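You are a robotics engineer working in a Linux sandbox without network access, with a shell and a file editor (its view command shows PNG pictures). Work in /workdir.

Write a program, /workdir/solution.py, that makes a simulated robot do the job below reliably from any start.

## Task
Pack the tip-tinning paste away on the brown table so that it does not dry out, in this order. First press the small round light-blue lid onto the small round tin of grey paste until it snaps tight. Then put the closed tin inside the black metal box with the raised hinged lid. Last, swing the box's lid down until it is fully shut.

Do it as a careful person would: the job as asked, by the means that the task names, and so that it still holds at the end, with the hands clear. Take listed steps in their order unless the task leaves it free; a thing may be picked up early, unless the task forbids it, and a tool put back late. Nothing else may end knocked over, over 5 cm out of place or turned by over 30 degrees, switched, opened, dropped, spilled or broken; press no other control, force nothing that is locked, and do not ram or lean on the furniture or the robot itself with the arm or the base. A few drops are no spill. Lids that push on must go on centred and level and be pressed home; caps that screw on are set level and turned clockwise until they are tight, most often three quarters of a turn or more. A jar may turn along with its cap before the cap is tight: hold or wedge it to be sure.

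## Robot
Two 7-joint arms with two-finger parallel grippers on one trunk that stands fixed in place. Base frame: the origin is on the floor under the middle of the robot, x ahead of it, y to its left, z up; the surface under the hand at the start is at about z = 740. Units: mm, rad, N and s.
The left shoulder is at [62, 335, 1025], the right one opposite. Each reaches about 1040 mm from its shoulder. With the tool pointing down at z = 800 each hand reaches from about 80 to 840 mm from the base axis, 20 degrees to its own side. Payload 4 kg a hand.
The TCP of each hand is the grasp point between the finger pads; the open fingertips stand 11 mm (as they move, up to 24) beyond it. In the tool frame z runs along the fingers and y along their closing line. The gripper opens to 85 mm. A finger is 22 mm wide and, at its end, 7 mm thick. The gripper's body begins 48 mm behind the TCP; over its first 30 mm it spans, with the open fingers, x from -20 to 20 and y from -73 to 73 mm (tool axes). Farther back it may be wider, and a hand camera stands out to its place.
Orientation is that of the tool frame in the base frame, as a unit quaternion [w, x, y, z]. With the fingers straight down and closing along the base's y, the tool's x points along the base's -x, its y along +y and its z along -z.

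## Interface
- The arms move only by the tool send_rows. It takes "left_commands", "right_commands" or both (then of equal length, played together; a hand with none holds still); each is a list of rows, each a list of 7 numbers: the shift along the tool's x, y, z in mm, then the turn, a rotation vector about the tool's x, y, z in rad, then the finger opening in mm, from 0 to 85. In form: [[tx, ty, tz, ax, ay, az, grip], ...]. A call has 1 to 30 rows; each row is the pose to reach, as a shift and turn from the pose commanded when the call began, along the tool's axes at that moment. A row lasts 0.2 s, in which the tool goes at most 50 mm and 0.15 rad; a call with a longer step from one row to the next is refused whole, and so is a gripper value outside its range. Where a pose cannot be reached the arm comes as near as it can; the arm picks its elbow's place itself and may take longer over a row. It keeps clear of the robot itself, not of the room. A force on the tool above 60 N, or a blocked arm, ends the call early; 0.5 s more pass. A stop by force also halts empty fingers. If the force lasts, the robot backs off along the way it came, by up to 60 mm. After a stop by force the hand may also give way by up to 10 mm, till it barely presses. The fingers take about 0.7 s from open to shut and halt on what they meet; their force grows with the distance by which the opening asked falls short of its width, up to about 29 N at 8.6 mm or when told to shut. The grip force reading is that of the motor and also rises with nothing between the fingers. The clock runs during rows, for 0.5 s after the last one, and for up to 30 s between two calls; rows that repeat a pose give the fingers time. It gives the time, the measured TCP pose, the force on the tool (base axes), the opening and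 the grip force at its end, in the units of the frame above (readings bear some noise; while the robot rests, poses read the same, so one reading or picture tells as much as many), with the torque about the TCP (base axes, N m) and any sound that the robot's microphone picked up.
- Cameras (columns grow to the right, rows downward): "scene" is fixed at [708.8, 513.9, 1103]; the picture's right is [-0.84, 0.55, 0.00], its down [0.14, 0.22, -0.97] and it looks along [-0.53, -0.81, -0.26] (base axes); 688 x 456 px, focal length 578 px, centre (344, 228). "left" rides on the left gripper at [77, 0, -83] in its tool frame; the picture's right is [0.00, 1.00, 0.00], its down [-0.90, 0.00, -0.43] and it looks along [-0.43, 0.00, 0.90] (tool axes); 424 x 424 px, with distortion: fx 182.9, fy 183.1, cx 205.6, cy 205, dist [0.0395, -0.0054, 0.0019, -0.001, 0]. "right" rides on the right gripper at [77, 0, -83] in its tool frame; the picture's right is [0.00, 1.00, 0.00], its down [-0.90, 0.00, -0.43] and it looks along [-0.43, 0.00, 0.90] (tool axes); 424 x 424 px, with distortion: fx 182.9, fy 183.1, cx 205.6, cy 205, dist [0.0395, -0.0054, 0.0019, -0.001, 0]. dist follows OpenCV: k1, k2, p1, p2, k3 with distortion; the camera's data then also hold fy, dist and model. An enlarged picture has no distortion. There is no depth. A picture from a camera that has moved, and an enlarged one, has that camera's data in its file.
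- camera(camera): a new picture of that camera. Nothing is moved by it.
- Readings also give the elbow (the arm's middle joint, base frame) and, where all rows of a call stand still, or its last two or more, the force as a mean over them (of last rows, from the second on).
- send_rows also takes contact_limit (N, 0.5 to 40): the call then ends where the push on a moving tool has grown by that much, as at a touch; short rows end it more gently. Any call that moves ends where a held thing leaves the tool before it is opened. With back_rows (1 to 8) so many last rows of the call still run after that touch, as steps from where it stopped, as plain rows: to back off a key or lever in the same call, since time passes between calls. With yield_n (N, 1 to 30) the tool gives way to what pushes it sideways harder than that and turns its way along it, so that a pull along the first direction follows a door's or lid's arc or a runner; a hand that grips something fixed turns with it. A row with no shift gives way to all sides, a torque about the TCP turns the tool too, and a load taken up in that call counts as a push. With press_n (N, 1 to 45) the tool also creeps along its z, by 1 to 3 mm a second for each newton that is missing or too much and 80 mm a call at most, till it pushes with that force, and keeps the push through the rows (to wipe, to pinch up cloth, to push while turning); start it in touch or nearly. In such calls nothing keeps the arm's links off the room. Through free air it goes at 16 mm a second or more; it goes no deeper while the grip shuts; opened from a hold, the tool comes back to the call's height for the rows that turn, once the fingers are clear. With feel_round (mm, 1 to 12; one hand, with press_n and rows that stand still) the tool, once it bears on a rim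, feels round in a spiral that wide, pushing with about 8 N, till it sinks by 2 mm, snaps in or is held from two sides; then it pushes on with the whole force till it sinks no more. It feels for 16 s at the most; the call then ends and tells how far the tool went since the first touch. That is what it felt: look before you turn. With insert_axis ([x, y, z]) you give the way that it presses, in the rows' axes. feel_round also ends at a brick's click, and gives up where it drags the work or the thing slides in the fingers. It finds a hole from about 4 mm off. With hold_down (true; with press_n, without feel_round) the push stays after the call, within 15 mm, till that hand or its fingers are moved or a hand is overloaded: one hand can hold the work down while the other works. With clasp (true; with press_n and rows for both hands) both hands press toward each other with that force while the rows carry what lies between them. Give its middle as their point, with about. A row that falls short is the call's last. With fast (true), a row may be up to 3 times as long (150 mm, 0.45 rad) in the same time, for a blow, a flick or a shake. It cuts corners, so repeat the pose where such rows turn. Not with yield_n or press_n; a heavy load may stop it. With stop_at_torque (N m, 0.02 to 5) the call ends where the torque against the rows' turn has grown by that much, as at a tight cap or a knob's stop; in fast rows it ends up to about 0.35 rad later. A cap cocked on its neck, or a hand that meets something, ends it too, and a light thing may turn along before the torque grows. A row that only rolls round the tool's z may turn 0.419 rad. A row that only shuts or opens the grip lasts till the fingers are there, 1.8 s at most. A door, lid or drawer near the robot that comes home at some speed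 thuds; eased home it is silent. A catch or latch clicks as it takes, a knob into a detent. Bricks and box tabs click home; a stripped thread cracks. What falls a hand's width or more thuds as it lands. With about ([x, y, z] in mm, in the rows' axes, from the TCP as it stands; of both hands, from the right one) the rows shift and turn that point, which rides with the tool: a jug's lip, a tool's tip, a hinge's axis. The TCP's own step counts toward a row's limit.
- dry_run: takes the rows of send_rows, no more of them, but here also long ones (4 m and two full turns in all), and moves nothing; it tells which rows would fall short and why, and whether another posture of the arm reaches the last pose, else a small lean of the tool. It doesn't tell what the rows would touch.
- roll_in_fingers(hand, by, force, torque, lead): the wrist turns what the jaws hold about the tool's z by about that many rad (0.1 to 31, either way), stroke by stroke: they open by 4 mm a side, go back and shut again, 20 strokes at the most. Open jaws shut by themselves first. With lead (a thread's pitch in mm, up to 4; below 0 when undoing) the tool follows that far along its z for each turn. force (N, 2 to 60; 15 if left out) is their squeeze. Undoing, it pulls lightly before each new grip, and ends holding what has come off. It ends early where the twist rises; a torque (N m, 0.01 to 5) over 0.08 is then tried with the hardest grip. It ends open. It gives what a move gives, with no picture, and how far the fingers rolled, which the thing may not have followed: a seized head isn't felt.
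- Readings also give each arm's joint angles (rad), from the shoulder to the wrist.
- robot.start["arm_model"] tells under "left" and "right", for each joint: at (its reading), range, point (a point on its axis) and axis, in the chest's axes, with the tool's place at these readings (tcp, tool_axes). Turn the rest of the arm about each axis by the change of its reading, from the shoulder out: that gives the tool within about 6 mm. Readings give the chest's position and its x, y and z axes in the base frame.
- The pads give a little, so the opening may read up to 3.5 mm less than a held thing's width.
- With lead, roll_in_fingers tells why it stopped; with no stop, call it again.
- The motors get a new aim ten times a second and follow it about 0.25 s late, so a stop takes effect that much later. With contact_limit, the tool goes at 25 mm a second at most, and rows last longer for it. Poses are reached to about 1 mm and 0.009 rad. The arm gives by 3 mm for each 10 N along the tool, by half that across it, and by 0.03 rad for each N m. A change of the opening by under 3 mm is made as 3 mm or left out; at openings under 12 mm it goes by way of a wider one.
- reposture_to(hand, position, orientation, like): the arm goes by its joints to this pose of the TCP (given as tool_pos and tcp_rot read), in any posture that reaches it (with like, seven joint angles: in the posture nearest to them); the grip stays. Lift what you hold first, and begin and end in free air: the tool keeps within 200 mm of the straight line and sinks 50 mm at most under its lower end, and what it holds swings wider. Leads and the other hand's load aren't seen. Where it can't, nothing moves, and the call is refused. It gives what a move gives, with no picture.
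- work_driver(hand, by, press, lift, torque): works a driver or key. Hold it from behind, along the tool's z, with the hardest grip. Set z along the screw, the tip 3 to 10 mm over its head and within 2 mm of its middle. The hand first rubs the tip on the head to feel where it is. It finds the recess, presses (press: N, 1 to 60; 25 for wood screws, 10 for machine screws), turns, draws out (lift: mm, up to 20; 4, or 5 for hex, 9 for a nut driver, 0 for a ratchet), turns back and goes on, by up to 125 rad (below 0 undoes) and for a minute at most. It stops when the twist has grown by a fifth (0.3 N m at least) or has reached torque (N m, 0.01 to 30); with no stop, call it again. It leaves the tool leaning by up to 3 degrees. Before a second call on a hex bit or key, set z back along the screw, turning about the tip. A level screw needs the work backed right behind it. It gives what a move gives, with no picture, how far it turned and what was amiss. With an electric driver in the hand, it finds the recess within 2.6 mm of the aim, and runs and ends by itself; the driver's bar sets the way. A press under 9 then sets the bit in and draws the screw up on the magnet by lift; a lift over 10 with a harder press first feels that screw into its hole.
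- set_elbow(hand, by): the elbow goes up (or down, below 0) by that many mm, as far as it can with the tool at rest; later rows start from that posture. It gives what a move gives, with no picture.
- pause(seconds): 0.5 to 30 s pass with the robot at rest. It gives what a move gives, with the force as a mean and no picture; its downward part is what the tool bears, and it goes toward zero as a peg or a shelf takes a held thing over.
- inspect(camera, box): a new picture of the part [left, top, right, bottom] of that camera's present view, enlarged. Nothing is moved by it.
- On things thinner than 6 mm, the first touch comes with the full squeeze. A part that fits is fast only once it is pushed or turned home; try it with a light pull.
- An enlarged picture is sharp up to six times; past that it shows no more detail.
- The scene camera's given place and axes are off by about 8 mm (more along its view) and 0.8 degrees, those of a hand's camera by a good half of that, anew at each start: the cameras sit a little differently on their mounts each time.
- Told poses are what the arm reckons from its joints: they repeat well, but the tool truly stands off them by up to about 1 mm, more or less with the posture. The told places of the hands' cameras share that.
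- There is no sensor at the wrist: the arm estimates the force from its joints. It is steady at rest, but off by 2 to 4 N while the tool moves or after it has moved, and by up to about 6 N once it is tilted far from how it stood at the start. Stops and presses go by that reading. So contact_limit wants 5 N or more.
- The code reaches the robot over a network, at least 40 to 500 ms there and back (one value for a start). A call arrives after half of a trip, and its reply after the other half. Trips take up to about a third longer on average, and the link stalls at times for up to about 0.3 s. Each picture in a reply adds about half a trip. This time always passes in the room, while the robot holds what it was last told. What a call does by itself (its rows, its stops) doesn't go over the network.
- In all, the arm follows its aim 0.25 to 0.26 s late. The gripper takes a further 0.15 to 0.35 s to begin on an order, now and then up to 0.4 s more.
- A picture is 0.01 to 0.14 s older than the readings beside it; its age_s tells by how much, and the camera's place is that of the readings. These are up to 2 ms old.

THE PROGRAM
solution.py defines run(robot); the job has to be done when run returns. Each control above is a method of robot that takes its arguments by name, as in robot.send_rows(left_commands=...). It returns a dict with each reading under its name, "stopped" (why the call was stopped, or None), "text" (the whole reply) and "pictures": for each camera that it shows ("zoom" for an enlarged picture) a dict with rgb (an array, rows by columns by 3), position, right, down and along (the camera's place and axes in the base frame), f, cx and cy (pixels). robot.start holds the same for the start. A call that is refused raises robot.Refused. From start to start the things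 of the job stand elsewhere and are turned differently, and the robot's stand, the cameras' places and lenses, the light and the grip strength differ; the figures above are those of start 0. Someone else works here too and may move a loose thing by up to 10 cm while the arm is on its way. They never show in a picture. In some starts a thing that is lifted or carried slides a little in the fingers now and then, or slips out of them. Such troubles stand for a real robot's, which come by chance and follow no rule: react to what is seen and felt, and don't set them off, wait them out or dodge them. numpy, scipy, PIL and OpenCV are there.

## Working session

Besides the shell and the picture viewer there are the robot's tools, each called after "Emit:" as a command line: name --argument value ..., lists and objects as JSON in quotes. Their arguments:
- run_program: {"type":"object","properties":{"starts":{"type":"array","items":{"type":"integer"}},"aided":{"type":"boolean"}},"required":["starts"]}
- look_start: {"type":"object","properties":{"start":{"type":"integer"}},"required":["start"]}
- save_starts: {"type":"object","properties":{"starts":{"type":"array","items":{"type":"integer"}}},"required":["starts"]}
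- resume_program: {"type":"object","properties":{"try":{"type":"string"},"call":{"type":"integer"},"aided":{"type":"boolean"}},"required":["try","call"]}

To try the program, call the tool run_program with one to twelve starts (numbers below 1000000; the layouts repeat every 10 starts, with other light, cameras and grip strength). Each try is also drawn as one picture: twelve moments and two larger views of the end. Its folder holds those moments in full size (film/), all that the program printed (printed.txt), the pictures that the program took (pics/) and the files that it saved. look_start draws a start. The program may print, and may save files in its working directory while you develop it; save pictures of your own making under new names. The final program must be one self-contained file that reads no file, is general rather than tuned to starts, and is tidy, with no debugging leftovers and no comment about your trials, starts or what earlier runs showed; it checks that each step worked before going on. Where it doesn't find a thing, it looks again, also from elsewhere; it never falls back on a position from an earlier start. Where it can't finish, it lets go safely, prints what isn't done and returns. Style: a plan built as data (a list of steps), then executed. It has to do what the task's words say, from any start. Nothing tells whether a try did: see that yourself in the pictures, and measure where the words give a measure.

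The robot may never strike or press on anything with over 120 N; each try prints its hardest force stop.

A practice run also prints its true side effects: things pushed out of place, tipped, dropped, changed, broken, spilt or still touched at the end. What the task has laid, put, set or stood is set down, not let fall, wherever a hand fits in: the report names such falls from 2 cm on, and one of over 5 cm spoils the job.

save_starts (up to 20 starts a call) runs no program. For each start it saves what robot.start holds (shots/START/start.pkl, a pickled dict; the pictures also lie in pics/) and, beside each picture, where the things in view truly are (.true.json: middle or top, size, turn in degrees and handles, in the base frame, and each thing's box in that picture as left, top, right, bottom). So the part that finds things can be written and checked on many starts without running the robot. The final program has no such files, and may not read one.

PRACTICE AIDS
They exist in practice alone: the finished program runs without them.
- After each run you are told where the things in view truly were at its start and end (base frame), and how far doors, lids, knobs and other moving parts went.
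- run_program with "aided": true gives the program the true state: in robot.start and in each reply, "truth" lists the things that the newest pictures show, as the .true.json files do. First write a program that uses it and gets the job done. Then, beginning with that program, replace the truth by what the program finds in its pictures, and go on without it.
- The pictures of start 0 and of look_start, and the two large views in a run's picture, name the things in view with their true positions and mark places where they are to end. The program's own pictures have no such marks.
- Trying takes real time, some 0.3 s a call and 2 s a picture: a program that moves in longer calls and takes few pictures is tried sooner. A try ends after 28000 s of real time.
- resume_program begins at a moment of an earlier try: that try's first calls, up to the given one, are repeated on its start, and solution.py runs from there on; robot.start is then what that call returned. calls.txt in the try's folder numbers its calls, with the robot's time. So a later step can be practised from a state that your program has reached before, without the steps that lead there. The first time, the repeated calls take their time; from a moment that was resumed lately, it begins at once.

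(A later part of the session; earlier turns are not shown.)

View /workdir/runs/039_start318/film.png

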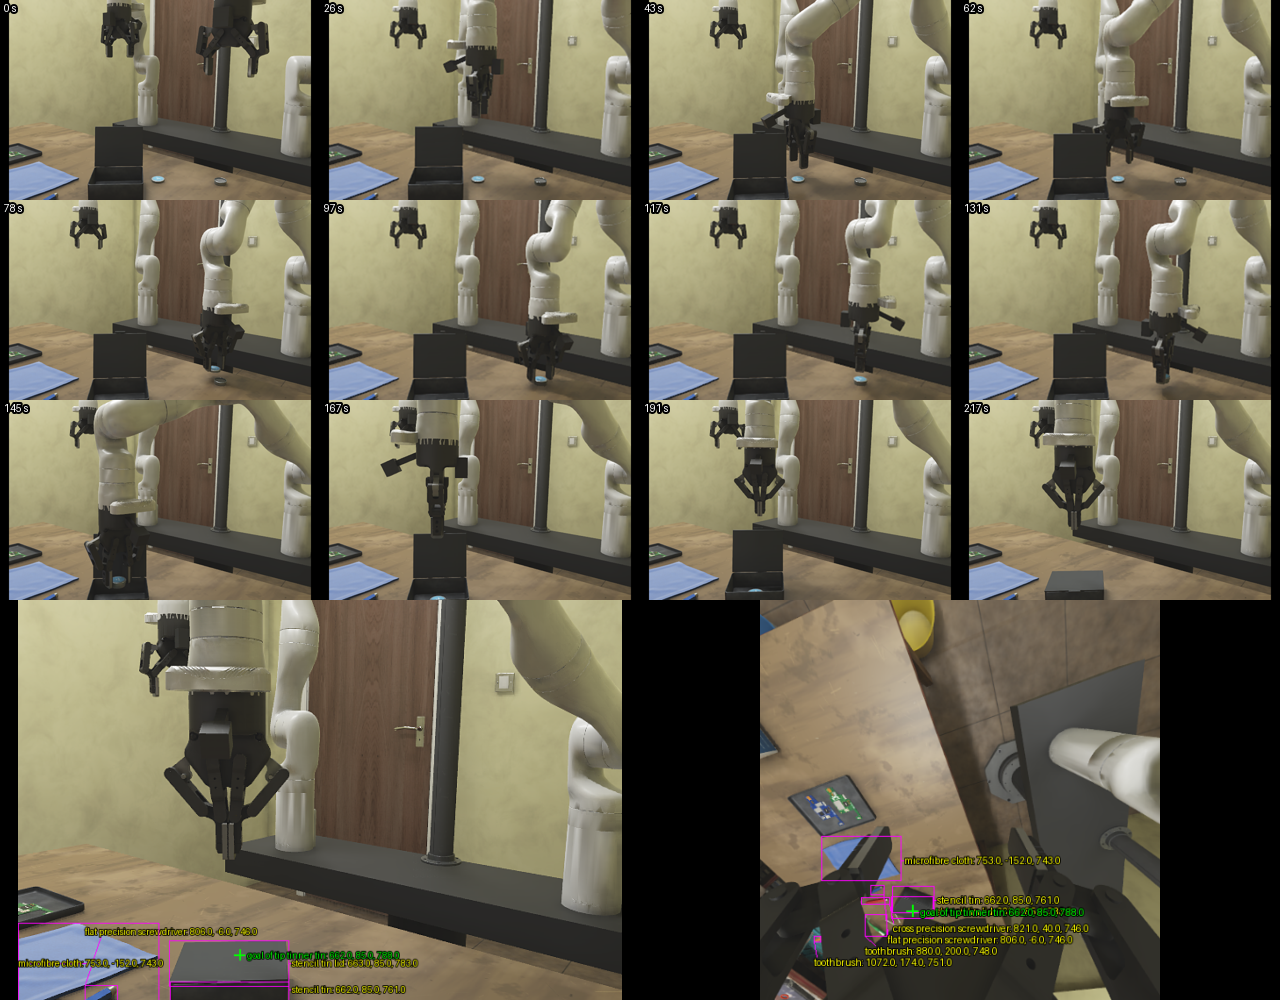

